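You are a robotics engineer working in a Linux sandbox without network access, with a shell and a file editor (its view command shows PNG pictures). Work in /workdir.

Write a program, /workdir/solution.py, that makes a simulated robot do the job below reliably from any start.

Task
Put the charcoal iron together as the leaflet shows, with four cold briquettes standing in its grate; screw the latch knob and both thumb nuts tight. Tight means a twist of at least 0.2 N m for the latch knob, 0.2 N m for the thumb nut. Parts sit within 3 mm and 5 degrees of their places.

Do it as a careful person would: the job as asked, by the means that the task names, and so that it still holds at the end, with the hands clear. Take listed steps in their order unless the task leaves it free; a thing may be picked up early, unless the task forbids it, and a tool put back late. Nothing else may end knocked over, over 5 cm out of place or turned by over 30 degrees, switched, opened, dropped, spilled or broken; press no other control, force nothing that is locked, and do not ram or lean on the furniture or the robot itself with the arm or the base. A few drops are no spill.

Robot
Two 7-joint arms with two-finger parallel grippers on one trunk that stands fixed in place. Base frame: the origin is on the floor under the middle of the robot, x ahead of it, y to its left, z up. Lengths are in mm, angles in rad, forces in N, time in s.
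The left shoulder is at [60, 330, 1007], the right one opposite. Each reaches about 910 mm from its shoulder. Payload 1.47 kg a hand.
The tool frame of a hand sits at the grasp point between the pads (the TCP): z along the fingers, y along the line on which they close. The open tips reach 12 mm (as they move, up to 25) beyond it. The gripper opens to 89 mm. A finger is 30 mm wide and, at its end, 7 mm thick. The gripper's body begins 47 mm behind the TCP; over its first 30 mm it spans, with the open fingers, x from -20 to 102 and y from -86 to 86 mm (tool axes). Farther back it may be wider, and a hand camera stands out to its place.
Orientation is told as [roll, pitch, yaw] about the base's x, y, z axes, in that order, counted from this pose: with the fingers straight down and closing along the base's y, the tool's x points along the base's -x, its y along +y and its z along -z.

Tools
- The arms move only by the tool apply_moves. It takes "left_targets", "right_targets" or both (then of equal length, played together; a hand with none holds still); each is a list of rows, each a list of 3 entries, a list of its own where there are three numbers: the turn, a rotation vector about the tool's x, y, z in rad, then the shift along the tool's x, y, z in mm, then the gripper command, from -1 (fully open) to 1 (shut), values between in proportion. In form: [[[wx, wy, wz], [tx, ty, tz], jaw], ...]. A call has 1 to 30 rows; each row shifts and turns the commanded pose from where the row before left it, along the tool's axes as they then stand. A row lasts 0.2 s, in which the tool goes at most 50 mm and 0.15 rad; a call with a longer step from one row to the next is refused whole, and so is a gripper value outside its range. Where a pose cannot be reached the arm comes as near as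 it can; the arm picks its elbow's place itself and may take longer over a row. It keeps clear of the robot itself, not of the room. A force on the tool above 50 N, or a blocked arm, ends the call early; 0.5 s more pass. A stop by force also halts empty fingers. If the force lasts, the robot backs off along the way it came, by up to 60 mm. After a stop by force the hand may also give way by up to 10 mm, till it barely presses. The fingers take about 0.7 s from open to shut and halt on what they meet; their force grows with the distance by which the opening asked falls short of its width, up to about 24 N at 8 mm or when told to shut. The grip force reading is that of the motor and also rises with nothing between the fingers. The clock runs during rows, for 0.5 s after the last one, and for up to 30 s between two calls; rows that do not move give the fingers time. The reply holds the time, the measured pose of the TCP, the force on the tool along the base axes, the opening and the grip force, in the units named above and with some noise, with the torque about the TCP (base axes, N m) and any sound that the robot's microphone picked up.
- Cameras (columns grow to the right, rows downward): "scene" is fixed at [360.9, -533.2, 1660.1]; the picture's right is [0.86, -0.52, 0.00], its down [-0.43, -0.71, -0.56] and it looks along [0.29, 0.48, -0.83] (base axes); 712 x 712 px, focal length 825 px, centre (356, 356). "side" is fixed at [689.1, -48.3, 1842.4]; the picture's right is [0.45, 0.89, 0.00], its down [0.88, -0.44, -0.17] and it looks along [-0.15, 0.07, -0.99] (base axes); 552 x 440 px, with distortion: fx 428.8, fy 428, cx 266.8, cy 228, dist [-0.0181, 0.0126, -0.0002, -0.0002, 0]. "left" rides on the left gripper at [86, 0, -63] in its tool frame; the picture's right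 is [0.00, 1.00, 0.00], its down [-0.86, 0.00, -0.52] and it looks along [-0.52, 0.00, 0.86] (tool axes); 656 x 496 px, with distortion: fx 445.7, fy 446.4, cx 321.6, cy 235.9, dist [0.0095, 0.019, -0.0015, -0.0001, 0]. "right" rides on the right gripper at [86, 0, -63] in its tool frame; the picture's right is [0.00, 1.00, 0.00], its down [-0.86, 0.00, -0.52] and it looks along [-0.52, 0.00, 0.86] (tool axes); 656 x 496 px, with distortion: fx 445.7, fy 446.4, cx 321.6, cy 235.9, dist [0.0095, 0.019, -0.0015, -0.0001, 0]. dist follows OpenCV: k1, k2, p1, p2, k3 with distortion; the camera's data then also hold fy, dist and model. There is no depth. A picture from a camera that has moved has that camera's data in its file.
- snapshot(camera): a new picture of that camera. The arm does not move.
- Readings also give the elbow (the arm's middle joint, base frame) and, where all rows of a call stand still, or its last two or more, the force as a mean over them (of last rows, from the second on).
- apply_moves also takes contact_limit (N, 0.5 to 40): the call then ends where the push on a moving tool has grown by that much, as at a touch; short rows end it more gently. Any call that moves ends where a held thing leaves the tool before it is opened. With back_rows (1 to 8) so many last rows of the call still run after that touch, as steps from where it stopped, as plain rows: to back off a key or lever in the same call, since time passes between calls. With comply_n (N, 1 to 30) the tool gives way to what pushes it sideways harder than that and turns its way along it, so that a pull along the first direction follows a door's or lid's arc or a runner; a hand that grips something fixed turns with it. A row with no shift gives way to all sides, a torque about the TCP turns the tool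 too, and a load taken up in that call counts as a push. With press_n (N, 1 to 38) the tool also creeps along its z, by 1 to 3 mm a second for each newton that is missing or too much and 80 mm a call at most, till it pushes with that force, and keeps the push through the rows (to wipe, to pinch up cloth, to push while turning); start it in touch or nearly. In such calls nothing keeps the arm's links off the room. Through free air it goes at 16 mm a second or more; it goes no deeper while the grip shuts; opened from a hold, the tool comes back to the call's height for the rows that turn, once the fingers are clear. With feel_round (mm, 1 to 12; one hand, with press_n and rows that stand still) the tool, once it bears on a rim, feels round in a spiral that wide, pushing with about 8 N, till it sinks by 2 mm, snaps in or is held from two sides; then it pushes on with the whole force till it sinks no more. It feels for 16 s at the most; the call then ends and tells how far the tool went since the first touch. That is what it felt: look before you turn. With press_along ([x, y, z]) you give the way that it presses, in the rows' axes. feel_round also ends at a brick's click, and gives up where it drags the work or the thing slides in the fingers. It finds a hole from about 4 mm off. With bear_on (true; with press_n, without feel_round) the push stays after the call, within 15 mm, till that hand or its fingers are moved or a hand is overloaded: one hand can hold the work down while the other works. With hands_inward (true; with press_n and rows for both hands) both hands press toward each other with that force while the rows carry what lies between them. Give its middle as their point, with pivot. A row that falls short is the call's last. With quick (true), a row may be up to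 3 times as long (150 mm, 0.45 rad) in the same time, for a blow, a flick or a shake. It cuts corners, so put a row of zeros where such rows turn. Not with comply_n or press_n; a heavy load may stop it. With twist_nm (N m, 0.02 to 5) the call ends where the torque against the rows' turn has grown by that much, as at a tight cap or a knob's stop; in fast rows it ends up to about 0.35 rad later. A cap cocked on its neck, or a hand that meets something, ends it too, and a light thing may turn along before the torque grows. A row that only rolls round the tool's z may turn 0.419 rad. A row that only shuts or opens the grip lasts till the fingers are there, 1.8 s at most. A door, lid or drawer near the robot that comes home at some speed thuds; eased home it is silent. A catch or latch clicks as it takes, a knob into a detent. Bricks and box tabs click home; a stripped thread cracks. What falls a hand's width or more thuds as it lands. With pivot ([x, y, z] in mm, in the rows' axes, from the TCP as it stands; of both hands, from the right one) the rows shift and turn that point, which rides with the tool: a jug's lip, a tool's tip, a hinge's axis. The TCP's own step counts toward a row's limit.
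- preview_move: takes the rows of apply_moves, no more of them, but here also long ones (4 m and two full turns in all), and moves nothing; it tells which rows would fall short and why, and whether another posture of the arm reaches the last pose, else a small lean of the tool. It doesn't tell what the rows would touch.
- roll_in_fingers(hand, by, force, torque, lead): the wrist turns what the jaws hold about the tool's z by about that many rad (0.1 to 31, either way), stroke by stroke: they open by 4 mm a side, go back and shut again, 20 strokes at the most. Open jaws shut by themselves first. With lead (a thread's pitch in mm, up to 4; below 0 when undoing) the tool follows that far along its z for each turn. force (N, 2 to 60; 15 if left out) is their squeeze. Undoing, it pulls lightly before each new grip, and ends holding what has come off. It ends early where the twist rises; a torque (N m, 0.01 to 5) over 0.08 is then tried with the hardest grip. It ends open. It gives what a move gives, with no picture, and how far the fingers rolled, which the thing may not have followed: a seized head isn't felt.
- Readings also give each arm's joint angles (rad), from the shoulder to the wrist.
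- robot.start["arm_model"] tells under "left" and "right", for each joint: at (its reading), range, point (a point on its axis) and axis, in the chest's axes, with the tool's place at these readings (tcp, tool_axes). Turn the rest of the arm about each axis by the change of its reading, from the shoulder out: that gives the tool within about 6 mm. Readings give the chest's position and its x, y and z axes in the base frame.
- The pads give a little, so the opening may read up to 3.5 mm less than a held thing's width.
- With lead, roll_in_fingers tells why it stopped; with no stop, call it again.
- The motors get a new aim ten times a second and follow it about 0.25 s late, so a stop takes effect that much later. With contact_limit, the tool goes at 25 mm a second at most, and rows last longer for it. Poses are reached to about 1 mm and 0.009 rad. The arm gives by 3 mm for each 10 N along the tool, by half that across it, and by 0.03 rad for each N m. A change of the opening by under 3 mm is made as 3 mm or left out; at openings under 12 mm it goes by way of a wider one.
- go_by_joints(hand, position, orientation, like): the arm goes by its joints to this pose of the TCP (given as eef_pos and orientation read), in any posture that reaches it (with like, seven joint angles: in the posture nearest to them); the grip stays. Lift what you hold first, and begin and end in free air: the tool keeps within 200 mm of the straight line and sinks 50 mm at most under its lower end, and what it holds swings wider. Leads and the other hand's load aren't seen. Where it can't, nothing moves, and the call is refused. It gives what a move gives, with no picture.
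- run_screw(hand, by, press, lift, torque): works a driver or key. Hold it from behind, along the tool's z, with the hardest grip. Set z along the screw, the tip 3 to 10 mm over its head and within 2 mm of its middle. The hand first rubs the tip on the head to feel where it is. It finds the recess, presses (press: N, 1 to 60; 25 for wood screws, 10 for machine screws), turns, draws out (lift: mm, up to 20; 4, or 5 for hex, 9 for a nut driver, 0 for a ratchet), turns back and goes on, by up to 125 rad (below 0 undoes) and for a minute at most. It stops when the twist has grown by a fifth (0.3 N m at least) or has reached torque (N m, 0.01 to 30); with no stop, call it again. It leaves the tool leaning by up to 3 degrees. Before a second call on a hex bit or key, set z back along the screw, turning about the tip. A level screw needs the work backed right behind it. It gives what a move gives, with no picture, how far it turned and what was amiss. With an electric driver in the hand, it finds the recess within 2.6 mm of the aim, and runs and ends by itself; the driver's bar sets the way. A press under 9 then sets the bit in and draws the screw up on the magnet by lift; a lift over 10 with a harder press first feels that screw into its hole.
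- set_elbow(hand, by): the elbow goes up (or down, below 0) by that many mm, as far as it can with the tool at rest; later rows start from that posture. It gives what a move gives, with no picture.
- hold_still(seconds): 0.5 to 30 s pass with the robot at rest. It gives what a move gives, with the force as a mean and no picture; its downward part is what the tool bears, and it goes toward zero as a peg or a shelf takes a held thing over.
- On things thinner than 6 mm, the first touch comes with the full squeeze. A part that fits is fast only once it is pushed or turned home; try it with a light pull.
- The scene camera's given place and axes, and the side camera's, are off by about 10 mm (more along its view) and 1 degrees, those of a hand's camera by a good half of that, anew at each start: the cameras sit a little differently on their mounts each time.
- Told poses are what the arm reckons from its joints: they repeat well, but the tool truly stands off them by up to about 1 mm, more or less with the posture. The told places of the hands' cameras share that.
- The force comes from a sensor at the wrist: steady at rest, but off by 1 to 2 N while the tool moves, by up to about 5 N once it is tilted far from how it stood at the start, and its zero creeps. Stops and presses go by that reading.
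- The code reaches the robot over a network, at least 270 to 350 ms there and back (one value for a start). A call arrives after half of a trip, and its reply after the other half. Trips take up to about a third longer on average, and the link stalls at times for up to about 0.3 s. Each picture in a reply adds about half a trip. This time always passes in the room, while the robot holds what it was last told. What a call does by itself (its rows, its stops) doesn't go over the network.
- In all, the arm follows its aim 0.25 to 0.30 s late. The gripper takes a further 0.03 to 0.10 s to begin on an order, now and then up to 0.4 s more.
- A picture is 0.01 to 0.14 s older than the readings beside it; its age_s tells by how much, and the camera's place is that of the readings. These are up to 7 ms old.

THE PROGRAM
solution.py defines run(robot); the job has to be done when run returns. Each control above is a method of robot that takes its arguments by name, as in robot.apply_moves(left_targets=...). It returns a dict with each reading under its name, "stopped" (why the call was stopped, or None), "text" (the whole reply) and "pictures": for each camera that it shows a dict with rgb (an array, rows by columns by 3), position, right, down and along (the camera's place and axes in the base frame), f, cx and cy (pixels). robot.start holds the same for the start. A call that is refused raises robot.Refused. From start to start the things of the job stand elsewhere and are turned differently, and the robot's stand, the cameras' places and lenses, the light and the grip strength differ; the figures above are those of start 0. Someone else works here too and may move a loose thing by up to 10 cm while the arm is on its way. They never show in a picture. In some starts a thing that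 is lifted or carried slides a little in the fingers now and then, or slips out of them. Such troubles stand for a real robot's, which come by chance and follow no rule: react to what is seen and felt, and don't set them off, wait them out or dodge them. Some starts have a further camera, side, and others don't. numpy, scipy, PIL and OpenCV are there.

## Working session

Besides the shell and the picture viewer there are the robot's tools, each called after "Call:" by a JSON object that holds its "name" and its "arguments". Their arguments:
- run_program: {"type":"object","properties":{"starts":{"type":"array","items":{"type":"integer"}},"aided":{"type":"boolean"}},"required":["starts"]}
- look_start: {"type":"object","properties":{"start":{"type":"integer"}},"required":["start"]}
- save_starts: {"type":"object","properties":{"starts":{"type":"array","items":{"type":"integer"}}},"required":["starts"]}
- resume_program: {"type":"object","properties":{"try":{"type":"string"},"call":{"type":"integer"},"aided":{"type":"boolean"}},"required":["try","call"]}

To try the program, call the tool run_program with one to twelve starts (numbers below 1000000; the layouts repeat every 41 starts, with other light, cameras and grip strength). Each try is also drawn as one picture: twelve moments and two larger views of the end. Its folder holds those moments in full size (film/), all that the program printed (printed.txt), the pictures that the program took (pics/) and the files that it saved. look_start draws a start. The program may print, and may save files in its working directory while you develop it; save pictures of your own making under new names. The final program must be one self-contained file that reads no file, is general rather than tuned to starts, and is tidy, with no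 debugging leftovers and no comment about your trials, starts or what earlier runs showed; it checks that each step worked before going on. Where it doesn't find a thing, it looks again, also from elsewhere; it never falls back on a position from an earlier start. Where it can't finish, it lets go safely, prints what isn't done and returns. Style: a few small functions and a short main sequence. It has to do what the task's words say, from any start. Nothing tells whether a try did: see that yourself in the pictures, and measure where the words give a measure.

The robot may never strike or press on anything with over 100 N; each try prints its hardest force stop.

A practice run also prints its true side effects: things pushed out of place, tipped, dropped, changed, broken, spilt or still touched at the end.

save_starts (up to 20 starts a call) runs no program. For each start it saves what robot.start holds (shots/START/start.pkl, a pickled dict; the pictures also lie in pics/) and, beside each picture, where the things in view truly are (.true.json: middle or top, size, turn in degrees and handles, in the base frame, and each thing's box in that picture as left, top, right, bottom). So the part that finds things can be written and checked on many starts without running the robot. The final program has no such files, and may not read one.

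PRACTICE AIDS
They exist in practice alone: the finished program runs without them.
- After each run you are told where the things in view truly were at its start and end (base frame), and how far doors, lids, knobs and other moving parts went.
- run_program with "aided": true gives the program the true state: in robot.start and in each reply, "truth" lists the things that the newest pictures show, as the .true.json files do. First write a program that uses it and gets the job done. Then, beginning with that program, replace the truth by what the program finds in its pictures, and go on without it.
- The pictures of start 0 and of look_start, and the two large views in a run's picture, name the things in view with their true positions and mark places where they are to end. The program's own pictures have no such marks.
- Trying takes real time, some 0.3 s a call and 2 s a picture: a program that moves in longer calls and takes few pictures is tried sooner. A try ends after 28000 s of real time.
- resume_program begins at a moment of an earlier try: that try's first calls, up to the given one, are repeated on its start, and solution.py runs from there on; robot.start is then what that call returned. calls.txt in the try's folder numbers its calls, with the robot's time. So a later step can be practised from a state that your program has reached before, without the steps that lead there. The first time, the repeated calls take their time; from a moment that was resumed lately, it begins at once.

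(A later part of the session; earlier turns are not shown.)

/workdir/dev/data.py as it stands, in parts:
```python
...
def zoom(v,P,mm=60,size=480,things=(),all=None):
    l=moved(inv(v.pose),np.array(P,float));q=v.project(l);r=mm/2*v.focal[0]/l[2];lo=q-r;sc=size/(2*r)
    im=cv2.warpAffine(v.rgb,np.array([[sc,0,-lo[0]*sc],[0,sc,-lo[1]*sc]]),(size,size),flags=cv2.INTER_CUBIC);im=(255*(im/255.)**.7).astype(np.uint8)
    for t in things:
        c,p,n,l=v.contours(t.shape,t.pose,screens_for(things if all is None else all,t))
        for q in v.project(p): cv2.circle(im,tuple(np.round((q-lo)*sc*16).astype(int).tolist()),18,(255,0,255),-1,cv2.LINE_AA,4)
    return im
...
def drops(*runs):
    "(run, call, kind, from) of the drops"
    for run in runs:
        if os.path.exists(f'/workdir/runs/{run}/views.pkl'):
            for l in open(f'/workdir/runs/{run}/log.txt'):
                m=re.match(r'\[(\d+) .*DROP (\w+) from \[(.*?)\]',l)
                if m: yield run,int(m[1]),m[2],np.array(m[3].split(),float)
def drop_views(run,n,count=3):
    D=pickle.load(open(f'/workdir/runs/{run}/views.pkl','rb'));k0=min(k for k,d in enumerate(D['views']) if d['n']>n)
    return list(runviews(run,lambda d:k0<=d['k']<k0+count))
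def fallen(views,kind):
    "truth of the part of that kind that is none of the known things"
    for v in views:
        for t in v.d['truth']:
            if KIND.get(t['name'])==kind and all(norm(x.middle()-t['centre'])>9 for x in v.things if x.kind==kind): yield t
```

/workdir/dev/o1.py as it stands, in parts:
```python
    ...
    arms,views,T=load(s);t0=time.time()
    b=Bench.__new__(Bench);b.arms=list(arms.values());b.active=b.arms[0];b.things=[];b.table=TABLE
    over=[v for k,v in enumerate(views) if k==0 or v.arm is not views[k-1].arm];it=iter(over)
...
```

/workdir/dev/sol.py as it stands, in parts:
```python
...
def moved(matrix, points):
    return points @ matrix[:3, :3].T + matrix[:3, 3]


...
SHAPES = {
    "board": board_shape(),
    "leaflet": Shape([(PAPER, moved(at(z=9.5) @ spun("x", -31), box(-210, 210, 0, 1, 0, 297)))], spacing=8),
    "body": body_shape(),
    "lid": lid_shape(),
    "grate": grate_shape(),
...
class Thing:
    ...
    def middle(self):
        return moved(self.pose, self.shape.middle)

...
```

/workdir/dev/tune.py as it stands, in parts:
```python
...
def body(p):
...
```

```bash
cd /workdir/dev; sed -i 's/b.things=\[\];b.table=TABLE/b.things=[];b.table=TABLE;b.begun=False/' o1.py; cat /tmp/f3a.txt | tr -d '\0' | tail -2; (timeout 560 python3 o1.py 5 1 2 4 7 9 > /tmp/o1a.txt 2>&1 &) ; timeout 560 python3 o1.py 13 17 19 21 26 30 2>&1 | tail -25; sleep 10; tail -25 /tmp/o1a.txt
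```

```text
029_start69 953 briquette q0.58 [619. -53. 791.] lean76 24s | inf (1s) | 35 w28 roll17 lean17 (13s) | inf (3s) |
029_start69 1228 shield q0.70 [650. -62. 835.] lean19 9s | 9 w50 roll-19 lean19 (1s) | 31 w50 roll-19 lean19 (6s) | inf (0s) |
13 74 bo:0.59,0.20 li:0.62,0.19 gr:0.64,0.17 sh:0.80,0.18 ha:0.78,0.22 br:0.64,0.63,0.62,0.58,0.44 kn:0.66,0.09 pi:0.65,0.54,0.36 nu:0.70,0.69,0.40 []
17 75 bo:0.61,0.17 li:0.56,0.21 gr:0.61,0.12 sh:0.85,0.13 ha:0.75 br:0.60,0.60,0.59,0.56,0.47 kn:0.70,0.26 pi:0.65,0.60,0.35 nu:0.65,0.64,0.43 []
19 71 bo:0.65,0.16 li:0.64,0.19 gr:0.64,0.24 sh:0.82,0.07 ha:0.79,0.21 br:0.73,0.71,0.67,0.58,0.47 kn:0.64 pi:0.69,0.66,0.35 nu:0.73,0.69,0.42 []
21 68 bo:0.68,0.18 li:0.61,0.16 gr:0.69,0.21 sh:0.87,0.19 ha:0.82,0.24 br:0.80,0.72,0.71,0.69,0.31 kn:0.71,0.18 pi:0.70,0.67,0.34 nu:0.76,0.70,0.36 []
26 69 bo:0.73,0.11 li:0.68,0.18 gr:0.70,0.17 sh:0.88,0.15 ha:0.86,0.22 br:0.78,0.73,0.72,0.51,0.40 kn:0.71 pi:0.77,0.72,0.30 nu:0.77,0.72,0.32 []
30 74 bo:0.67,0.13 li:0.62,0.17 gr:0.59,0.20 sh:0.84,0.19 ha:0.78,0.20 br:0.63,0.60,0.55,0.55,0.46 kn:0.68 pi:0.66,0.59,0.29 nu:0.71,0.65,0.39 []
5 73 bo:0.69,0.14 li:0.64,0.17 gr:0.50,0.13 sh:0.88,0.15 ha:0.81,0.17 br:0.71,0.68,0.65,0.64,0.37 kn:0.69 pi:0.65,0.60,0.33 nu:0.78,0.72,0.38 []
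1 73 bo:0.67,0.12 li:0.59,0.15 gr:0.64,0.22 sh:0.84,0.20 ha:0.80,0.23 br:0.66,0.64,0.64,0.60,0.51 kn:0.76,0.07 pi:0.70,0.69,0.29 nu:0.75,0.66,0.40 []
2 72 bo:0.68,0.15 li:0.64,0.17 gr:0.69,0.18 sh:0.85,0.27 ha:0.86,0.25 br:0.72,0.71,0.70,0.67,0.31 kn:0.77,0.09 pi:0.74,0.66,0.36 nu:0.78,0.68,0.37 []
4 65 bo:0.62,0.12 li:0.62,0.15 gr:0.60,0.25 sh:0.81,0.19 ha:0.78 br:0.68,0.67,0.64,0.60,0.23 kn:0.75 pi:0.73,0.66,0.29 nu:0.69,0.69,0.36 []
7 75 bo:0.52,0.13 li:0.59,0.17 gr:0.50,0.17 sh:0.76,0.12 ha:0.80,0.23 gr:0.70,0.20 br:0.74,0.73,0.69,0.66,0.33 kn:0.79,0.13 pi:0.78,0.76,0.31 nu:0.74,0.73,0.41 []
9 72 bo:0.65,0.14 li:0.60,0.16 gr:0.71,0.19 sh:0.85,0.15 ha:0.88,0.16 br:0.67,0.65,0.64,0.62,0.28 kn:0.69,0.21 pi:0.68,0.68,0.28 nu:0.69,0.64,0.36 []
```

Call:
{"name": "run_program", "arguments": {"starts": [87,94,97,100,102,107,110,111], "aided": true}}

```text
start 87: the program ran to its end; ended at 2137 s after 1177 calls; force stops 0; side effects: none; picture: runs/030_start87/film.png
truly, at the start (base frame, mm): fire grate middle [613.0, 433.0, 769.0], turned -178.0 degrees; charcoal briquette middle [581.0, 321.0, 772.0], turned 25.0 degrees; charcoal briquette middle [367.0, 167.0, 760.0], turned -168.0 degrees; charcoal briquette middle [666.0, 168.0, 772.0], turned 148.0 degrees; charcoal briquette middle [481.0, 126.0, 772.0], turned 10.0 degrees; iron lid middle [485.0, -345.0, 801.0], turned -90.0 degrees; heat shield middle [605.0, -340.0, 762.0], turned -90.0 degrees; handle pillar middle [585.0, 252.0, 774.0], turned 49.0 degrees; handle pillar middle [438.0, 134.0, 774.0], turned -105.0 degrees; wooden handle middle [698.0, -315.0, 763.0], turned 94.0 degrees; latch knob middle [378.0, -51.0, 754.0], turned 160.0 degrees; thumb nut middle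 [459.0, -11.0, 759.0], turned -153.0 degrees; thumb nut middle [672.0, -105.0, 759.0], turned 159.0 degrees; charcoal iron middle [565.0, -48.0, 794.0], turned -90.0 degrees; iron parts board middle [560.0, -50.0, 752.0], turned -90.0 degrees
truly, at the end (base frame, mm): fire grate middle [565.0, -31.0, 787.0], turned -90.0 degrees; charcoal briquette middle [565.0, -100.0, 792.0], turned -132.0 degrees; charcoal briquette middle [565.0, 44.0, 792.0], turned -166.0 degrees; charcoal briquette middle [565.0, 7.0, 792.0], turned -134.0 degrees; charcoal briquette middle [565.0, -65.0, 792.0], turned 133.0 degrees; iron lid middle [564.0, -49.0, 871.0], turned -90.0 degrees; heat shield middle [639.0, -126.0, 762.0], turned -103.0 degrees; handle pillar middle [585.0, 252.0, 774.0], turned 49.0 degrees; handle pillar middle [438.0, 134.0, 774.0], turned -105.0 degrees; wooden handle middle [698.0, -315.0, 763.0], turned 94.0 degrees; latch knob middle [362.0, -104.0, 758.0], turned -105.0 degrees; thumb nut middle [459.0, -11.0, 759.0], turned -153.0 degrees; thumb nut middle [669.0, -104.0, 761.0], turned 160.0 degrees
Setback: the grate is not where it was.
Setback: the grate slipped out.
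Setback: the briquette is not where it was.
Setback: the knob slipped out.
Setback: not found: knob.
GIVE UP knob
Setback: not found: knob.
Setback: the shield slipped out.
Setback: there is no way to bring the shield to its seat.
GIVE UP shield
Setback: there is no way to bring the shield to its seat.
The iron is put together.
calls 1177 robot 2137s real 3017s

start 94: the program ran to its end; ended at 3569 s after 1858 calls; force stops 0; side effects: none; picture: runs/030_start94/film.png
truly, at the start (base frame, mm): fire grate middle [404.0, 150.0, 775.0], turned -83.0 degrees; charcoal briquette middle [625.0, 220.0, 772.0], turned -21.0 degrees; charcoal briquette middle [633.0, 22.0, 772.0], turned 0.0 degrees; charcoal briquette middle [583.0, 346.0, 760.0], turned -94.0 degrees; charcoal briquette middle [669.0, -73.0, 772.0], turned 54.0 degrees; iron lid middle [435.0, -395.0, 801.0], turned -90.0 degrees; heat shield middle [555.0, -390.0, 762.0], turned -90.0 degrees; handle pillar middle [359.0, -177.0, 774.0], turned -18.0 degrees; handle pillar middle [515.0, 212.0, 774.0], turned -85.0 degrees; wooden handle middle [619.0, -361.0, 763.0], turned 83.0 degrees; latch knob middle [418.0, -152.0, 766.0], turned 116.0 degrees; thumb nut middle [340.0, -54.0, 750.0], turned 84.0 degrees; thumb nut middle [406.0, -86.0, 759.0], turned -73.0 degrees; charcoal iron middle [515.0, -98.0, 794.0], turned -90.0 degrees; iron parts board middle [510.0, -100.0, 752.0], turned -90.0 degrees
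truly, at the end (base frame, mm): fire grate middle [514.0, -81.0, 787.0], turned -90.0 degrees; charcoal briquette middle [514.0, -6.0, 792.0], turned -37.0 degrees; charcoal briquette middle [514.0, -151.0, 792.0], turned 113.0 degrees; charcoal briquette middle [514.0, -114.0, 792.0], turned -125.0 degrees; charcoal briquette middle [514.0, -43.0, 792.0], turned 112.0 degrees; iron lid middle [514.0, -99.0, 871.0], turned -90.0 degrees; heat shield middle [578.0, -353.0, 761.0], turned -108.0 degrees; handle pillar middle [359.0, -177.0, 774.0], turned -18.0 degrees; handle pillar middle [515.0, 212.0, 774.0], turned -85.0 degrees; wooden handle middle [624.0, -362.0, 763.0], turned 79.0 degrees; latch knob middle [435.0, 106.0, 770.0], turned -39.0 degrees; thumb nut middle [339.0, -54.0, 750.0], turned 84.0 degrees; thumb nut middle [406.0, -86.0, 759.0], turned -73.0 degrees
Setback: the grate is not where it was.
Setback: the grate slipped out.
Setback: the briquette slipped out.
Setback: the briquette slipped out.
Setback: the briquette slipped out.
Setback: the briquette slipped out.
Setback: the lid slipped out.
Setback: the knob slipped out.
Setback: the knob does not go into its seat.
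Setback: not found: knob.
GIVE UP knob
Setback: not found: knob.
Setback: the shield slipped out.
Setback: the shield is not rightly between the fingers.
GIVE UP shield
Setback: the shield is not where it was.
The iron is put together.
calls 1858 robot 3569s real 4523s

start 97: the program ran to its end; ended at 1200 s after 628 calls; force stops 0; side effects: none; picture: runs/030_start97/film.png
truly, at the start (base frame, mm): fire grate middle [476.0, 318.0, 775.0], turned -112.0 degrees; charcoal briquette middle [652.0, 478.0, 772.0], turned -77.0 degrees; charcoal briquette middle [693.0, 249.0, 772.0], turned 54.0 degrees; charcoal briquette middle [715.0, 171.0, 772.0], turned 102.0 degrees; charcoal briquette middle [625.0, 297.0, 772.0], turned -85.0 degrees; iron lid middle [485.0, -245.0, 801.0], turned -90.0 degrees; heat shield middle [605.0, -240.0, 762.0], turned -90.0 degrees; handle pillar middle [656.0, 179.0, 774.0], turned -166.0 degrees; handle pillar middle [369.0, 69.0, 762.0], turned -36.0 degrees; wooden handle middle [701.0, 34.0, 763.0], turned -116.0 degrees; latch knob middle [649.0, -113.0, 766.0], turned 98.0 degrees; thumb nut middle [737.0, -80.0, 747.0], turned 33.0 degrees; thumb nut middle [366.0, -85.0, 747.0], turned 143.0 degrees; charcoal iron middle [565.0, 52.0, 794.0], turned -90.0 degrees; iron parts board middle [560.0, 50.0, 752.0], turned -90.0 degrees
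truly, at the end (base frame, mm): fire grate middle [564.0, 70.0, 787.0], turned -90.0 degrees; charcoal briquette middle [563.0, 108.0, 792.0], turned -3.0 degrees; charcoal briquette middle [564.0, 144.0, 792.0], turned -94.0 degrees; charcoal briquette middle [565.0, -1.0, 792.0], turned 36.0 degrees; charcoal briquette middle [564.0, 36.0, 792.0], turned 125.0 degrees; iron lid middle [580.0, 50.0, 876.0], turned -96.0 degrees; heat shield middle [457.0, 45.0, 760.0], turned 69.0 degrees; handle pillar middle [656.0, 179.0, 774.0], turned -166.0 degrees; handle pillar middle [369.0, 69.0, 762.0], turned -36.0 degrees; wooden handle middle [701.0, 34.0, 763.0], turned -116.0 degrees; latch knob middle [565.0, -38.0, 851.0], turned -100.0 degrees; thumb nut middle [737.0, -80.0, 747.0], turned 33.0 degrees; thumb nut middle [366.0, -85.0, 747.0], turned 143.0 degrees
Setback: the grate slipped out.
Setback: the briquette is not where it was.
Setback: the knob slipped out.
Setback: the shield slipped out.
Setback: the shield slipped out.
Setback: the iron is not to be seen.
Setback: the iron is not to be seen.
Setback: the iron is not to be seen.
Setback: the iron is not to be seen.
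GIVE UP shield
Setback: the iron is not to be seen.
The iron is put together.
calls 628 robot 1199s real 1722s

start 100: the program ran to its end; ended at 5099 s after 2615 calls; force stops 0; side effects: none; picture: runs/030_start100/film.png
truly, at the start (base frame, mm): fire grate middle [467.0, 249.0, 775.0], turned -36.0 degrees; charcoal briquette middle [702.0, 194.0, 754.0], turned 96.0 degrees; charcoal briquette middle [588.0, 427.0, 760.0], turned -70.0 degrees; charcoal briquette middle [485.0, 398.0, 760.0], turned -2.0 degrees; charcoal briquette middle [616.0, 178.0, 772.0], turned -179.0 degrees; iron lid middle [428.0, -381.0, 801.0], turned 98.0 degrees; heat shield middle [555.0, -340.0, 762.0], turned -90.0 degrees; handle pillar middle [646.0, 252.0, 774.0], turned 129.0 degrees; handle pillar middle [519.0, 115.0, 774.0], turned 8.0 degrees; wooden handle middle [630.0, -340.0, 763.0], turned -90.0 degrees; latch knob middle [658.0, -220.0, 766.0], turned 131.0 degrees; thumb nut middle [547.0, -220.0, 759.0], turned -108.0 degrees; thumb nut middle [340.0, 111.0, 750.0], turned -66.0 degrees; charcoal iron middle [515.0, -48.0, 794.0], turned -90.0 degrees; iron parts board middle [510.0, -50.0, 752.0], turned -90.0 degrees
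truly, at the end (base frame, mm): fire grate middle [514.0, -29.0, 787.0], turned -90.0 degrees; charcoal briquette middle [514.0, -63.0, 792.0], turned -50.0 degrees; charcoal briquette middle [514.0, 9.0, 792.0], turned 25.0 degrees; charcoal briquette middle [513.0, 44.0, 792.0], turned 13.0 degrees; charcoal briquette middle [514.0, -99.0, 792.0], turned 105.0 degrees; iron lid middle [493.0, -55.0, 882.0], turned -91.0 degrees; heat shield middle [555.0, -340.0, 762.0], turned -90.0 degrees; handle pillar middle [646.0, 252.0, 774.0], turned 129.0 degrees; handle pillar middle [519.0, 115.0, 774.0], turned 8.0 degrees; wooden handle middle [630.0, -340.0, 763.0], turned -90.0 degrees; latch knob middle [661.0, -218.0, 766.0], turned 38.0 degrees; thumb nut middle [547.0, -220.0, 759.0], turned -108.0 degrees; thumb nut middle [340.0, 111.0, 750.0], turned -66.0 degrees; charcoal iron middle [515.0, -48.0, 794.0], turned -90.0 degrees; iron parts board middle [510.0, -50.0, 752.0], turned -90.0 degrees; iron leaflet middle [839.0, -35.0, 873.0], turned -86.0 degrees
Setback: the grate slipped out.
Setback: the briquette slipped out.
Setback: the briquette slipped out.
Setback: the briquette cannot be set down as it is held.
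Setback: the briquette slipped out.
Setback: the lid slipped out.
Setback: not found: briquette.
Setback: not found: briquette.
GIVE UP briquette
Setback: not found: briquette.
Setback: not found: briquette.
GIVE UP briquette
Setback: not found: briquette.
dir/dev/sol.py", line 1679, in assemble
    carry_out(bench, steps_left(bench)[0], setbacks)
    ~~~~~~~~~^^^^^^^^^^^^^^^^^^^^^^^^^^^^^^^^^^^^^^^
  File "/workdir/dev/drop.py", line 30, in co3
    try: return co(b,step,n)
                ~~^^^^^^^^^^
  File "/workdir/dev/wrap.py", line 95, in co2
    return co(b,step,n)
  File "/workdir/dev/sol.py", line 1665, in carry_out
    part = begun[0] if begun else insert(bench, fetch(bench, step), step)
                                                ~~~~~^^^^^^^^^^^^^
  File "/workdir/dev/sol.py", line 1504, in fetch
    if min(hop.cost for hop, *_ in hops) > 16:
       ~~~^^^^^^^^^^^^^^^^^^^^^^^^^^^^^^
ValueError: min() iterable argument is empty

calls 2615 robot 5098s real 6441s

start 102: the program ran to its end; ended at 2207 s after 1083 calls; force stops 0; side effects: none; picture: runs/030_start102/film.png
truly, at the start (base frame, mm): fire grate middle [484.0, 248.0, 775.0], turned 87.0 degrees; charcoal briquette middle [641.0, 118.0, 772.0], turned 164.0 degrees; charcoal briquette middle [395.0, 117.0, 772.0], turned -28.0 degrees; charcoal briquette middle [617.0, 176.0, 772.0], turned 30.0 degrees; charcoal briquette middle [636.0, 253.0, 772.0], turned -44.0 degrees; iron lid middle [435.0, -395.0, 801.0], turned -90.0 degrees; heat shield middle [555.0, -390.0, 762.0], turned -90.0 degrees; handle pillar middle [320.0, -82.0, 762.0], turned 153.0 degrees; handle pillar middle [323.0, 62.0, 762.0], turned 160.0 degrees; wooden handle middle [655.0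, -309.0, 763.0], turned -90.0 degrees; latch knob middle [559.0, -273.0, 766.0], turned 88.0 degrees; thumb nut middle [611.0, 11.0, 759.0], turned -158.0 degrees; thumb nut middle [335.0, -382.0, 747.0], turned 111.0 degrees; charcoal iron middle [515.0, -98.0, 794.0], turned -90.0 degrees; iron parts board middle [510.0, -100.0, 752.0], turned -90.0 degrees; iron leaflet middle [807.0, -99.0, 873.0], turned -96.0 degrees
truly, at the end (base frame, mm): fire grate middle [514.0, -82.0, 787.0], turned -90.0 degrees; charcoal briquette middle [641.0, 118.0, 772.0], turned 164.0 degrees; charcoal briquette middle [507.0, -40.0, 790.0], turned -64.0 degrees; charcoal briquette middle [617.0, 176.0, 772.0], turned 30.0 degrees; charcoal briquette middle [540.0, -1.0, 789.0], turned 77.0 degrees; iron lid middle [433.0, -300.0, 805.0], turned -81.0 degrees; heat shield middle [555.0, -390.0, 762.0], turned -90.0 degrees; handle pillar middle [320.0, -82.0, 762.0], turned 153.0 degrees; handle pillar middle [323.0, 62.0, 762.0], turned 160.0 degrees; wooden handle middle [655.0, -309.0, 763.0], turned -90.0 degrees; latch knob middle [563.0, -273.0, 766.0], turned -1.0 degrees; thumb nut middle [611.0, 11.0, 759.0], turned -158.0 degrees; thumb nut middle [335.0, -382.0, 747.0], turned 111.0 degrees
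Setback: the grate slipped out.
Setback: the briquette slipped out.
Setback: the briquette slipped out.
Setback: not found: briquette.
GIVE UP briquette
Setback: not found: briquette.
Setback: there is no way to bring the briquette to its seat.
GIVE UP briquette
Setback: there is no way to bring the briquette to its seat.
Setback: there is no way to bring the briquette to its seat.
GIVE UP briquette
Setback: there is no way to bring the briquette to its seat.
GIVE UP briquette
Setback: there is no way to bring the briquette to its seat.
GIVE UP lid
Setback: the lid slipped out.
The iron is put together.
calls 1083 robot 2207s real 3044s

start 107: the program ran to its end; ended at 1974 s after 1059 calls; force stops 0; side effects: handle pillar was dropped, not set down; iron grate was dropped, not set down; heat shield was dropped, not set down; picture: runs/030_start107/film.png
truly, at the start (base frame, mm): fire grate middle [485.0, 253.0, 775.0], turned -90.0 degrees; charcoal briquette middle [483.0, 127.0, 772.0], turned -14.0 degrees; charcoal briquette middle [684.0, 422.0, 754.0], turned -174.0 degrees; charcoal briquette middle [383.0, 24.0, 760.0], turned -47.0 degrees; charcoal briquette middle [545.0, 411.0, 754.0], turned 4.0 degrees; iron lid middle [485.0, -345.0, 801.0], turned -90.0 degrees; heat shield middle [605.0, -340.0, 762.0], turned -90.0 degrees; handle pillar middle [698.0, 69.0, 774.0], turned 129.0 degrees; handle pillar middle [603.0, 228.0, 774.0], turned 23.0 degrees; wooden handle middle [712.0, -140.0, 763.0], turned -103.0 degrees; latch knob middle [533.0, 125.0, 766.0], turned -51.0 degrees; thumb nut middle [741.0, 82.0, 747.0], turned -10.0 degrees; thumb nut middle [423.0, 105.0, 759.0], turned 74.0 degrees; charcoal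 iron middle [565.0, -48.0, 794.0], turned -90.0 degrees; iron parts board middle [560.0, -50.0, 752.0], turned -90.0 degrees
truly, at the end (base frame, mm): fire grate middle [564.0, -29.0, 787.0], turned -90.0 degrees; charcoal briquette middle [564.0, 46.0, 792.0], turned -14.0 degrees; charcoal briquette middle [565.0, -62.0, 792.0], turned -45.0 degrees; charcoal briquette middle [565.0, 8.0, 792.0], turned 82.0 degrees; charcoal briquette middle [564.0, -99.0, 792.0], turned 165.0 degrees; iron lid middle [565.0, -49.0, 871.0], turned -90.0 degrees; heat shield middle [564.0, -18.0, 839.0], turned -90.0 degrees; handle pillar middle [565.0, -84.0, 863.0], turned 97.0 degrees; handle pillar middle [564.0, 46.0, 863.0], turned -159.0 degrees; wooden handle middle [516.0, -28.0, 839.0], turned -83.0 degrees; latch knob middle [565.0, -138.0, 851.0], turned -127.0 degrees; thumb nut middle [741.0, 82.0, 747.0], turned -10.0 degrees; thumb nut middle [423.0, 105.0, 759.0], turned 74.0 degrees
Setback: the grate slipped out.
Setback: the knob slipped out.
Setback: the shield slipped out.
Setback: the pillar slipped out.
Setback: the pillar slipped out.
Setback: the pillar slipped out.
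Setback: the handle slipped out.
Setback: not found: handle.
GIVE UP handle
Setback: there is no way to bring the handle to its seat.
The iron is put together.
calls 1059 robot 1974s real 2724s

start 110: the program ran to its end; ended at 2863 s after 1601 calls; force stops 0; side effects: iron handle was dropped, not set down; heat shield was dropped, not set down; handle pillar was dropped, not set down; picture: runs/030_start110/film.png
truly, at the start (base frame, mm): fire grate middle [526.0, 380.0, 775.0], turned 28.0 degrees; charcoal briquette middle [718.0, 103.0, 772.0], turned 36.0 degrees; charcoal briquette middle [710.0, 172.0, 772.0], turned 66.0 degrees; charcoal briquette middle [701.0, 452.0, 760.0], turned -13.0 degrees; charcoal briquette middle [629.0, 250.0, 772.0], turned 116.0 degrees; iron lid middle [535.0, -295.0, 801.0], turned -90.0 degrees; heat shield middle [655.0, -290.0, 762.0], turned -90.0 degrees; handle pillar middle [674.0, 300.0, 774.0], turned -8.0 degrees; handle pillar middle [788.0, 125.0, 762.0], turned 66.0 degrees; wooden handle middle [721.0, -321.0, 763.0], turned 96.0 degrees; latch knob middle [756.0, -155.0, 766.0], turned -121.0 degrees; thumb nut middle [418.0, 163.0, 747.0], turned 15.0 degrees; thumb nut middle [439.0, -38.0, 750.0], turned 105.0 degrees; charcoal iron middle [615.0, 2.0, 794.0], turned -90.0 degrees; iron parts board middle [610.0, 0.0, 752.0], turned -90.0 degrees
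truly, at the end (base frame, mm): fire grate middle [614.0, 21.0, 787.0], turned -90.0 degrees; charcoal briquette middle [615.0, 59.0, 792.0], turned -66.0 degrees; charcoal briquette middle [615.0, -13.0, 792.0], turned -59.0 degrees; charcoal briquette middle [614.0, -48.0, 792.0], turned -28.0 degrees; charcoal briquette middle [614.0, 94.0, 792.0], turned 149.0 degrees; iron lid middle [615.0, 1.0, 871.0], turned -90.0 degrees; heat shield middle [615.0, 33.0, 839.0], turned 90.0 degrees; handle pillar middle [615.0, -33.0, 863.0], turned 135.0 degrees; handle pillar middle [616.0, 97.0, 863.0], turned 64.0 degrees; wooden handle middle [810.0, -18.0, 751.0], turned 105.0 degrees; latch knob middle [546.0, -127.0, 770.0], turned -45.0 degrees; thumb nut middle [418.0, 163.0, 747.0], turned 15.0 degrees; thumb nut middle [439.0, -38.0, 750.0], turned 104.0 degrees
Setback: the grate slipped out.
Setback: the briquette slipped out.
Setback: the briquette is not where it was.
Setback: the briquette slipped out.
Setback: the briquette slipped out.
Setback: the briquette slipped out.
Setback: the lid slipped out.
Setback: the knob slipped out.
Setback: not found: knob.
GIVE UP knob
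Setback: not found: knob.
Setback: the shield slipped out.
Setback: the pillar slipped out.
Setback: the pillar slipped out.
Setback: the handle slipped out.
Setback: there is no way to bring the handle to its seat.
GIVE UP handle
Setback: there is no way to bring the handle to its seat.
The iron is put together.
calls 1601 robot 2863s real 3722s

start 111: the program ran to its end; ended at 2333 s after 1192 calls; force stops 0; side effects: iron handle was dropped, not set down; handle nut was dropped, not set down; heat shield was dropped, not set down; handle nut was dropped, not set down; picture: runs/030_start111/film.png
truly, at the start (base frame, mm): fire grate middle [509.0, 229.0, 775.0], turned -95.0 degrees; charcoal briquette middle [735.0, 120.0, 772.0], turned 144.0 degrees; charcoal briquette middle [659.0, 76.0, 772.0], turned -44.0 degrees; charcoal briquette middle [763.0, 2.0, 772.0], turned -88.0 degrees; charcoal briquette middle [609.0, 189.0, 772.0], turned -90.0 degrees; iron lid middle [535.0, -395.0, 801.0], turned -90.0 degrees; heat shield middle [655.0, -390.0, 762.0], turned -90.0 degrees; handle pillar middle [425.0, -45.0, 750.0], turned -77.0 degrees; handle pillar middle [793.0, -174.0, 750.0], turned -90.0 degrees; wooden handle middle [730.0, -390.0, 763.0], turned -90.0 degrees; latch knob middle [415.0, -280.0, 754.0], turned -140.0 degrees; thumb nut middle [760.0, -128.0, 759.0], turned -97.0 degrees; thumb nut middle [566.0, 98.0, 759.0], turned -92.0 degrees; charcoal iron middle [615.0, -98.0, 794.0], turned -90.0 degrees; iron parts board middle [610.0, -100.0, 752.0], turned -90.0 degrees
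truly, at the end (base frame, mm): fire grate middle [615.0, -80.0, 787.0], turned -90.0 degrees; charcoal briquette middle [615.0, -114.0, 792.0], turned 84.0 degrees; charcoal briquette middle [614.0, -42.0, 792.0], turned -45.0 degrees; charcoal briquette middle [615.0, -150.0, 792.0], turned -153.0 degrees; charcoal briquette middle [615.0, -7.0, 792.0], turned -104.0 degrees; iron lid middle [615.0, -98.0, 871.0], turned -90.0 degrees; heat shield middle [615.0, -68.0, 839.0], turned 90.0 degrees; handle pillar middle [614.0, -132.0, 863.0], turned -90.0 degrees; handle pillar middle [615.0, -2.0, 863.0], turned 120.0 degrees; wooden handle middle [615.0, -66.0, 897.0], turned -90.0 degrees; latch knob middle [615.0, -188.0, 851.0], turned -179.0 degrees; thumb nut middle [615.0, -132.0, 922.0], turned -57.0 degrees; thumb nut middle [615.0, -2.0, 922.0], turned 66.0 degrees
Setback: the grate slipped out.
Setback: the knob slipped out.
Setback: the shield slipped out.
Setback: the pillar slipped out.
Setback: the pillar is not rightly between the fingers.
Setback: the pillar is not rightly between the fingers.
Setback: the pillar is not where it was.
Setback: the pillar slipped out.
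Setback: the handle slipped out.
Setback: the nut slipped out.
Setback: the nut slipped out.
The iron is put together.
calls 1192 robot 2333s real 3352s
```

```bash
cd /workdir/dev; cat dr.py dm.py lg; for s in 87 94 110; do echo "== $s"; grep -n "DROP\|GIVE\|candidates\|ELSEWHERE\|SETBACK\|==== STEP" ../runs/030_start$s/log.txt | sed -n '/STEP 6/,/STEP 7/p' | cut -c1-170 | head -40; done
```

```text
"drops of runs: where they landed and what followed"
import sys,re,glob
for run in sys.argv[1:]:
    f=f'/workdir/runs/{run}/log.txt'
    try: L=open(f).read().split('\n')
    except Exception: continue
    print('##',run,len(L))
    on=False;seen=set()
    for l in L:
        l=re.sub(' +',' ',l)
        if 'DROP' in l: on=True;print(l[:90]);n=0;continue
        if '==== STEP' in l and 'try 0' in l: on=False
        if on and ('ELSEWHERE' in l or 'candidates' in l or 'GIVE UP' in l or '> pick' in l or ('SETBACK' in l and 'slipped' not in l and ('pick' in l or 'insert' in l or 'fetch' in l))):
            n+=1
            if n<=5 or 'GIVE' in l: print('    ',l[:170])
"montage of the first search pictures after given drops: run:call ..."
from data import *
rows=[]
for a in sys.argv[1:]:
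    run,n=a.split(':');th=[cv2.resize(v.rgb[...,::-1],(492,372)) for v in drop_views(run,int(n))]
    cv2.putText(th[0],a,(2,14),0,0.5,(0,255,255),1);rows.append(np.hstack(th))
cv2.imwrite('/workdir/view/a.png',np.vstack(rows))
#!/bin/bash
# lg RUN from to : log lines by call number
awk -v a=$2 -v b=$3 '{n=substr($1,2)+0; if (n>=a && n<=b) print}' /workdir/runs/$1/log.txt | grep -v -e 'go_by' -e '\. snap' | sed -E "s/stopped in (row [0-9]+) \([a-z]+ hand\): /\1 /; s/ by as much as was asked.*//; s/\{'contact_limit': ([0-9.]+)\}/cl\1/; s/ +/ /g; s/\. apply/./" | cut -c1-${4:-200}
== 87
497:[416 762s] ==== STEP 6 knob try 0 real 1142
516:[430 790s]   DROP knob from [ 385.5 -126.1  881.9] step 24.0
518:[431 792s]  ! SETBACK carry the knob slipped out
519:[431 792s] ! SETBACK insert the knob slipped out
520:[431 792s] ==== STEP 6 knob try 1 real 1177
533:[444 814s]   = candidates knob [(0.38, '[357.2 -99.3 750.7]', 55)]
542:[455 843s]   = candidates knob [(0.31, '[ 362.  -105.7  754.8]', 16)]
602:[537 970s]   = candidates knob [(0.33, '[ 354.4 -103.6  753.4]', 90)]
613:[550 1022s]   = candidates knob [(0.34, '[ 362.2 -104.3  752.9]', 13)]
677:[636 1151s]   = candidates knob [(0.32, '[ 357.3 -100.4  753.5]', 90)]
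688:[649 1203s]   = candidates knob [(0.3, '[ 361.5 -105.7  755.1]', 16)]
752:[735 1330s]   = candidates knob [(0.33, '[ 357.5 -100.4  751.5]', 60)]
763:[748 1382s]   = candidates knob [(0.34, '[ 363.1 -103.9  752.5]', 12)]
764:[748 1382s]  ! SETBACK search not found: knob
765:[748 1382s] ! SETBACK recover not found: knob
766:[748 1382s] ==== STEP 6 knob try 2 real 2010
776:[756 1396s] = candidates knob []
836:[838 1520s] = candidates knob [(0.34, '[ 356.1 -109.6  753.4]', 90)]
847:[851 1571s] = candidates knob [(0.29, '[ 365.1 -105.2  758.2]', 0)]
913:[939 1705s] = candidates knob [(0.31, '[ 355.1 -103.7  753.5]', 90)]
921:[949 1752s] = candidates knob [(0.35, '[ 363.  -103.7  752. ]', 0)]
983:[1033 1878s] = candidates knob [(0.35, '[ 357.2 -100.3  751. ]', 59)]
991:[1043 1924s] = candidates knob [(0.35, '[ 363.  -104.9  751.9]', 0)]
992:[1043 1924s] GIVE UP knob not found: knob
993:[1043 1924s] ==== STEP 7 shield try 3 real 2830
== 94
840:[687 1339s] ==== STEP 6 knob try 0 real 1868
860:[702 1373s]   DROP knob from [ 472.4 -258.5  874.4] step 12.0
862:[703 1375s]  ! SETBACK carry the knob slipped out
863:[703 1375s] ! SETBACK insert the knob slipped out
864:[703 1375s] ==== STEP 6 knob try 1 real 1915
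877:[716 1398s]   = candidates knob [(0.36, '[ 500.  -314.3  762.2]', 49)]
886:[727 1433s]   = candidates knob [(0.29, '[ 498.3 -304.7  770. ]', 0)]
944:[807 1557s]   = candidates knob [(0.34, '[ 504.5 -303.9  762.1]', 49)]
956:[821 1612s]   = candidates knob [(0.28, '[ 498.2 -302.4  770. ]', 0)]
1020:[907 1754s]   = candidates knob [(0.29, '[ 496.9 -303.   765.3]', 90)]
1032:[921 1811s]   = candidates knob [(0.34, '[ 496.3 -304.5  766.6]', 0)]
1095:[1006 1950s]   = candidates knob [(0.41, '[ 500.9 -307.9  763.9]', 15)]
1107:[1020 2008s]   = candidates knob [(0.41, '[ 499.6 -308.4  765.4]', 0)]
1161:[1057 2074s] ! SETBACK insert the knob does not go into its seat
1162:[1057 2074s] ==== STEP 6 knob try 2 real 2895
1195:[1086 2122s]     = candidates knob [(0.34, '[436.3 105.6 767.3]', 35)]
1204:[1097 2143s]     = candidates knob [(0.28, '[436.9 105.7 768.1]', 36)]
1261:[1176 2264s]     = candidates knob [(0.4, '[437.6 107.5 770.1]', 0)]
1272:[1189 2316s]     = candidates knob [(0.28, '[441.  105.3 765.5]', 56)]
1335:[1274 2445s]     = candidates knob [(0.31, '[439.7 103.  767.9]', 57)]
1346:[1287 2498s]     = candidates knob [(0.34, '[433.3 106.3 764.9]', 0)]
1411:[1374 2631s]     = candidates knob [(0.4, '[435.3 105.9 764.3]', 0)]
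1422:[1387 2683s]     = candidates knob [(0.28, '[440.5 105.3 765.1]', 57)]
1423:[1387 2683s]    ! SETBACK search not found: knob
1424:[1387 2683s]   ! SETBACK set_down not found: knob
1425:[1387 2683s]  ! SETBACK unload not found: knob
1426:[1387 2683s] ! SETBACK recover not found: knob
1427:[1387 2683s] ==== STEP 6 knob try 3 real 3545
1500:[1474 2820s]  = candidates knob [(0.39, '[437.4 107.4 770.1]', 0)]
1509:[1485 2870s]  = candidates knob [(0.31, '[429.4 106.1 764.5]', 48)]
1568:[1566 2996s]  = candidates knob [(0.41, '[436.3 106.9 765.2]', 0)]
1579:[1579 3049s]  = candidates knob [(0.27, '[430.5 105.4 765.4]', 61)]
1642:[1664 3181s]  = candidates knob [(0.29, '[439.5 102.4 767.2]', 58)]
1653:[1677 3235s]  = candidates knob [(0.31, '[432.1 106.7 770.1]', 0)]
1718:[1764 3371s]  = candidates knob [(0.4, '[435.4 106.2 763.1]', 0)]
1729:[1777 3424s]  = candidates knob [(0.26, '[440.5 105.2 765.1]', 56)]
1730:[1777 3424s] ! SETBACK review not found: knob
1731:[1777 3424s] GIVE UP knob not found: knob
1732:[1777 3424s] ==== STEP 7 shield try 4 real 4372
== 110
778:[637 1124s] ==== STEP 6 knob try 0 real 1568
797:[651 1153s]   DROP knob from [ 584.3 -100.3  927.5] step 9.0
799:[652 1155s]  ! SETBACK carry the knob slipped out
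800:[652 1155s] ! SETBACK insert the knob slipped out
801:[652 1155s] ==== STEP 6 knob try 1 real 1610
818:[669 1184s]   = candidates knob [(0.4, '[ 541.3 -122.8  760.3]', 52)]
827:[680 1224s]   = candidates knob [(0.26, '[ 540.9 -129.2  765. ]', 65)]
889:[764 1351s]   = candidates knob [(0.24, '[ 550.8 -123.   766.3]', 56)]
902:[779 1409s]   = candidates knob [(0.31, '[ 543.9 -121.2  769.3]', 0)]
967:[866 1546s]   = candidates knob [(0.29, '[ 543.3 -131.9  764.6]', 90)]
978:[879 1600s]   = candidates knob [(0.28, '[ 541.6 -124.8  769.3]', 0)]
1043:[966 1732s]   = candidates knob [(0.36, '[ 546.6 -132.7  764.6]', 90)]
1051:[976 1780s]   = candidates knob [(0.25, '[ 550.5 -123.   764.6]', 90)]
1052:[976 1780s]  ! SETBACK search not found: knob
1053:[976 1780s] ! SETBACK recover not found: knob
1054:[976 1780s] ==== STEP 6 knob try 2 real 2516
1064:[984 1801s] = candidates knob []
1123:[1065 1912s] = candidates knob [(0.25, '[ 546.2 -133.4  764.2]', 58)]
1134:[1078 1963s] = candidates knob [(0.31, '[ 545.1 -125.1  764.4]', 0)]
1200:[1166 2096s] = candidates knob [(0.3, '[ 543.3 -132.   764.6]', 90)]
1210:[1178 2147s] = candidates knob [(0.27, '[ 541.3 -124.7  769.3]', 0)]
1275:[1265 2275s] = candidates knob [(0.36, '[ 546.9 -132.7  764.6]', 90)]
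1283:[1275 2322s] = candidates knob [(0.26, '[ 551.1 -124.3  764.6]', 90)]
1284:[1275 2322s] GIVE UP knob not found: knob
1285:[1275 2322s] ==== STEP 7 shield try 3 real 3137
```

```bash
cd /workdir/dev; cat > f6.py <<'EOF'
from data import *
rows=[]
for c in sys.argv[1:]:
    run,n=c.split(':');run=os.environ.get('R','030')+'_start'+run if len(run)<5 else run;V=drop_views(run,int(n));th=V[0].things;kind=os.environ.get('K') or [k for r,m,k,p in drops(run) if m==int(n)][0]
    F={tuple(t['centre']):t for t in fallen(V,kind)};body=[t for t in th if t.kind=='body'][0]
    print(c,kind,[(t['centre'],t['tilt'],t['yaw'],moved(inv(body.pose),np.array(t['centre']))) for t in F.values()])
    T=min(F.values(),key=lambda t:norm(t['centre']-body.middle()))
    rows.append(np.hstack([zoom(v,T['centre'],max(110,SHAPES[kind].radius*2.8),330) for v in V]))
cv2.imwrite('/workdir/view/a.png',np.vstack(rows)[...,::-1])
EOF
python3 f6.py 87:430 94:702 110:651;  python3 - <<'EOF'
from data import *
for run,n,kind,p in drops(*sorted(os.path.basename(x) for x in glob.glob('/workdir/runs/030_*'))):
    try: V=drop_views(run,n)
    except Exception as e: print(run,n,kind,'?');continue
    F={tuple(np.round(np.array(t['centre'])/4)):t for t in fallen(V,kind)};body=[t for t in V[0].things if t.kind=='body'][0]
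    print(run[9:],n,kind,p.round(),[(t['centre'],t['tilt'],'iron' if (abs(moved(inv(body.pose),np.array(t['centre']))[:2])<(130,65)).all() else '') for t in F.values()])
EOF
```

```text
87:430 knob [([362.0, -104.0, 758.0], 180, -105.0, array([  54.9 , -202.55,    5.94]))]
94:702 knob [([500.0, -308.0, 770.0], 180, -109.0, array([208.97, -15.06,  18.38]))]
110:651 knob [([546.0, -127.0, 770.0], 180, -45.0, array([128.13, -69.03,  18.8 ]))]
100 113 grate [520.   2. 911.] [([519.0, -17.0, 821.0], 23, 'iron')]
100 177 briquette [501.  53. 876.] [([476.0, -21.0, 785.0], 90, 'iron')]
100 285 briquette [535.  50. 883.] [([543.0, 3.0, 786.0], 90, 'iron')]
100 508 briquette [417. -73. 891.] [([442.0, -103.0, 766.0], 90, '')]
100 626 briquette [415. 216. 833.] [([436.0, 245.0, 822.0], 180, '')]
100 712 lid [500. -59. 930.] [([493.0, -55.0, 882.0], 11, 'iron')]
102 110 grate [504.  69. 898.] [([469.0, 84.0, 775.0], 0, '')]
102 173 briquette [598. 107. 885.] [([390.0, 125.0, 772.0], 0, ''), ([585.0, 82.0, 772.0], 0, '')]
102 242 briquette [478. -18. 881.] [([507.0, -40.0, 790.0], 106, 'iron'), ([540.0, -1.0, 789.0], 102, 'iron')]
102 1065 lid [ 440. -323.  911.] [([433.0, -300.0, 805.0], 4, '')]
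107 112 grate [469. 175. 924.] [([485.0, 161.0, 810.0], 24, '')]
107 351 knob [710.  99. 928.] [([745.0, -141.0, 753.0], 77, '')]
107 416 shield [ 541. -192.  921.] [([532.0, -222.0, 753.0], 180, '')]
107 483 pillar [655.  77. 885.] [([644.0, 79.0, 774.0], 0, '')]
107 575 pillar [600.   8. 947.] [([775.0, -43.0, 750.0], 90, '')]
107 647 handle [546. -30. 959.] [([516.0, -28.0, 839.0], 90, 'iron')]
110 110 grate [556. 340. 874.] [([566.0, 321.0, 775.0], 0, '')]
110 178 briquette [629. 104. 901.] [([646.0, -18.0, 786.0], 90, 'iron')]
110 296 briquette [702. 352. 858.] [([693.0, 319.0, 772.0], 0, '')]
110 366 briquette [675. 144. 877.] [([671.0, 167.0, 766.0], 90, '')]
110 442 briquette [552.  -2. 905.] [([508.0, -63.0, 766.0], 90, '')]
110 555 lid [ 596. -164.  930.] [([553.0, -157.0, 801.0], 0, '')]
110 651 knob [ 584. -100.  928.] [([546.0, -127.0, 770.0], 180, '')]
110 1376 shield [ 661. -202.  883.] [([646.0, -207.0, 753.0], 180, '')]
110 1441 pillar [578. 112. 976.] [([483.0, 95.0, 762.0], 90, '')]
110 1503 pillar [ 622.   82. 1009.] [([749.0, 53.0, 762.0], 89, '')]
110 1571 handle [644. -55. 954.] [([810.0, -18.0, 751.0], 0, '')]
111 111 grate [551. 175. 884.] [([543.0, 156.0, 793.0], 23, '')]
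111 344 knob [ 531. -204.  857.] [([557.0, -197.0, 765.0], 77, 'iron')]
111 412 shield [ 635. -324.  932.] [([626.0, -302.0, 753.0], 0, '')]
111 485 pillar [603.   2. 965.] [([576.0, 13.0, 843.0], 113, 'iron')]
111 931 pillar [550. -44. 940.] [([514.0, -3.0, 762.0], 90, '')]
111 999 handle [ 722. -317.  930.] [([716.0, -279.0, 768.0], 4, '')]
111 1063 nut [587.  45. 930.] [([588.0, 85.0, 759.0], 0, '')]
111 1125 nut [ 657. -129.  940.] [([519.0, -334.0, 766.0], 90, '')]
87 156 grate [666. 185. 884.] [([699.0, 151.0, 775.0], 0, '')]
87 430 knob [ 386. -126.  882.] [([362.0, -104.0, 758.0], 180, '')]
87 1148 shield [ 614. -161.  971.] [([639.0, -126.0, 762.0], 161, '')]
94 136 grate [515. -49. 916.] [([515.0, -67.0, 821.0], 23, 'iron')]
94 199 briquette [552.  10. 900.] [([541.0, -98.0, 786.0], 90, 'iron')]
94 292 briquette [483. -60. 868.] [([488.0, -60.0, 792.0], 0, 'iron')]
94 358 briquette [517. 307. 856.] [([580.0, 236.0, 772.0], 180, '')]
94 434 briquette [459. -61. 872.] [([481.0, -116.0, 786.0], 90, 'iron')]
94 608 lid [ 436. -340.  914.] [([425.0, -323.0, 801.0], 0, '')]
94 702 knob [ 472. -258.  874.] [([500.0, -308.0, 770.0], 180, '')]
94 1799 shield [ 552. -368.  861.] [([553.0, -350.0, 762.0], 6, '')]
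97 112 grate [474. 260. 880.] [([472.0, 253.0, 781.0], 4, '')]
97 369 knob [ 626. -121.  864.] [([620.0, -123.0, 765.0], 77, '')]
97 434 shield [ 555. -143.  911.] [([563.0, -109.0, 753.0], 0, '')]
```

View /workdir/view/a.png

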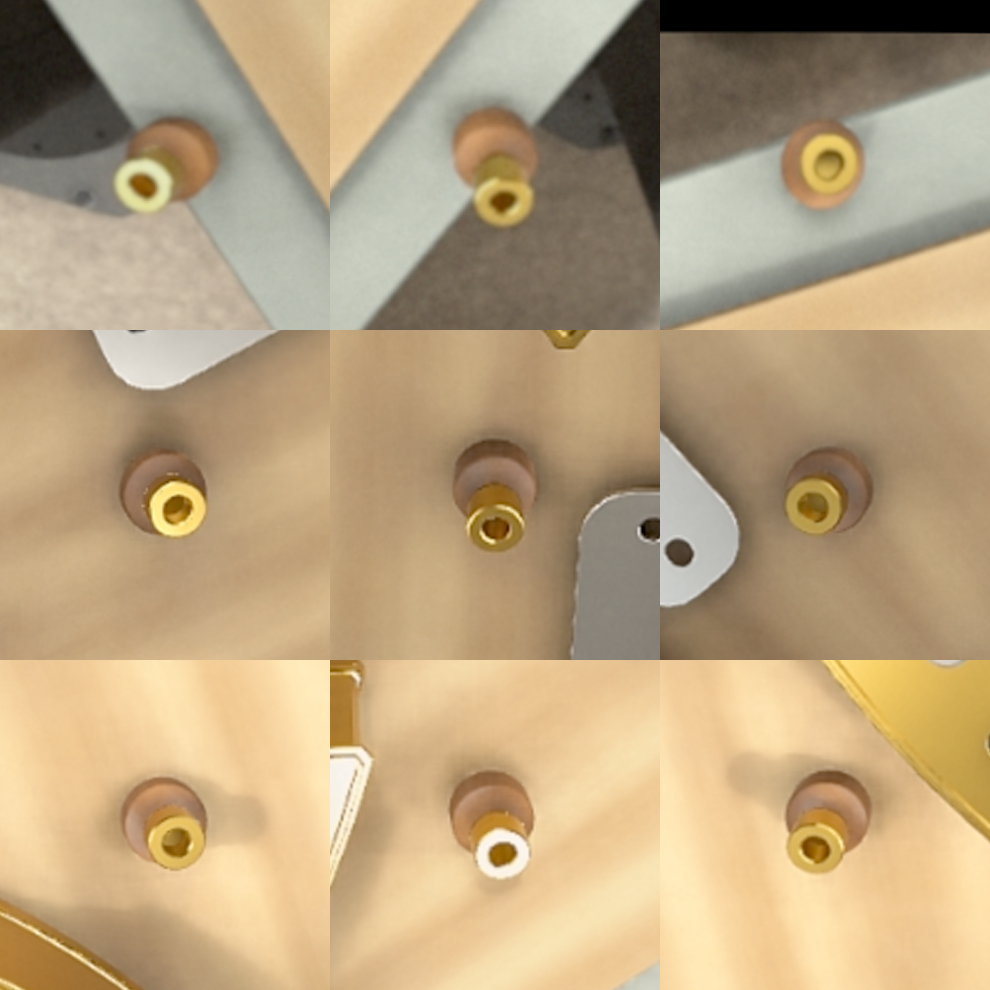

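```bash
cd /workdir/dev; python3 f6.py 102:242 87:1148 94:1799 97:434; ./lg 030_start97 434 520 170 | grep -v "^.*hold_" | head -70
```

```text
102:242 briquette [([507.0, -40.0, 790.0], 106, -64.0, array([-59.51,  -7.93,  38.46])), ([540.0, -1.0, 789.0], 102, 77.0, array([-98.51,  25.07,  37.48]))]
87:1148 shield [([639.0, -126.0, 762.0], 161, -103.0, array([77.01, 74.44, 10.37]))]
94:1799 shield [([553.0, -350.0, 762.0], 6, -104.0, array([250.98,  37.94,  10.46]))]
97:434 shield [([563.0, -109.0, 753.0], 0, -22.0, array([159.33,  -2.04,   1.46]))]
[434 784s] DROP shield from [ 554.7 -143.4 911.3] step 21.0
[435 786s] . r 6 p [576.6 -68.6 950.9] w 0.0 F [ 0.1 -0.5 -0.2] Tz 0.0 G 21.3 {'heard': 'thud'} 
[435 786s] ! SETBACK carry the shield slipped out
[435 786s] ! SETBACK insert the shield slipped out
[435 786s] ==== STEP 7 shield try 1 real 1170
[435 786s] > recover 
[436 788s] . r 5 p [ 577.4 -68.8 1001.4] w 0.0 F [ 0.4 -0.4 -0.5] Tz 0.02 G 21.5 
[436 788s] > search 
[437 790s] . r 2 p [ 577.4 -68.7 1001.2] w 88.8 F [ 0.3 -0.3 -0.4] Tz 0.01 G 0.0 
[448 808s] = candidates shield [(0.85, '[ 562.7 -109.8 752.9]', 0)]
[448 808s] > check_iron 
[454 818s] = refit lid q0.64 moved [-0. 0.5 0.5] est[565.5 50.1 870.9] lean0.3 err[ 0.5 -0.9 -0.1] tilt0 dyaw0.0
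[454 818s] > pick shield right cost15.2 w50 at[ 562.7 -109.8 752.9] lean0 grasp[28. 0. 23.6] tilt-0
[455 821s] . r 2 p [599.5 50.6 994.3] w 60.9 F [ 0.2 -0.2 -0.1] Tz 0.02 G 0.1 
[461 833s] = refit shield q0.81 moved [ 1. 0.1 -0. ] est[ 563.7 -109.8 752.9] lean0.0 err[ 0.7 -0.8 -0.1] tilt0 dyaw0.2
[462 835s] . r 1 p [ 589.3 -120.5 849.1] w 60.9 F [ 0.3 -0.3 -0.2] Tz 0.01 G 0.0 
[463 839s] . r 16 cl6 p [ 588.6 -120. 773.2] w 60.9 F [ 0.2 -0.1 -0.3] Tz 0.01 G 0.2 
[464 841s] . r 5 cl3 p [ 589.1 -120. 770.8] w 60.9 F [ 0.2 -0.3 0.3] Tz 0.01 G 0.1 STOP row 5 the force on the tool changed
[465 843s] . r 2 p [ 589.4 -120.5 772.8] w 50.1 F [ 0.2 -1.7 3.7] Tz 0.05 G 27.9 
[466 846s] . r 8 p [ 589.8 -120.5 859.2] w 50.1 F [ 0.4 -0.3 -2.1] Tz 0.0 G 27.8 
[466 846s] > check_load 
[468 848s] < check_load slid[0. 0. 0. 0. 0. 0.] q0.00 est[ 563. -109.8 838.7] lean0.4 err[-10. 4.2 28.7] tilt41 dyaw1.1
[468 848s] > insert 
[468 848s] > carry 
[470 853s] ! SETBACK carry the shield slipped out
[470 853s] ! SETBACK insert the shield slipped out
[470 853s] ==== STEP 7 shield try 2 real 1252
[470 853s] > recover 
[471 855s] . r 5 p [ 562.3 27.1 1041.9] w 0.0 F [ 0.2 -0.2 -0.4] Tz 0.0 G 22.3 
[471 855s] > search 
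[472 857s] . r 2 p [ 562.4 27. 1041.8] w 88.8 F [ 0.1 -0.1 -0.4] Tz 0.01 G 0.1 
[475 860s] ? ELSEWHERE lid [580.0, 50.0, 876.0] 5 -96.0 16
[483 874s] = candidates shield [(0.86, '[456.7 44.2 759.5]', 8)]
[483 874s] > check_iron 
[490 886s] = refit lid q0.22 moved [ 1.1 -0.2 -0.1] est[566.6 49.4 870.4] lean0.8 err[-13.4 -0.6 -5.6] tilt5 dyaw6.2
[490 886s] = candidates body [(0.32, '[565.1 51.4 795. ]', 0)]
[500 906s] = refit lid q0.21 moved [1.8 0.3 1. ] est[567.3 50. 871.4] lean0.8 err[-12.7 -0. -4.6] tilt5 dyaw6.1
[500 906s] = candidates body [(0.39, '[565.5 51.2 794.3]', 0)]
[511 929s] = refit lid q0.20 moved [1. 0.1 0.3] est[566.6 49.7 870.7] lean1.0 err[-13.4 -0.3 -5.3] tilt5 dyaw6.1
[511 929s] = candidates body [(0.29, '[565.4 51.1 794.5]', 0)]
[511 929s] ! SETBACK check_iron the iron is not to be seen
[511 929s] ==== STEP 7 shield try 3 real 1356
[511 929s] > recover 
[512 938s] . r 5 p [ 584.6 7.4 1081.1] w 88.8 F [ 0.3 0. -0.3] Tz 0.0 G 0.0 
[512 938s] > check_iron 
[519 948s] = refit lid q0.18 moved [ 1.1 -0.4 0.9] est[566.6 49.2 871.3] lean0.9 err[-13.4 -0.8 -4.7] tilt5 dyaw5.7
[519 948s] = candidates body [(0.23, '[579.1 54.1 797.4]', 0)]
```

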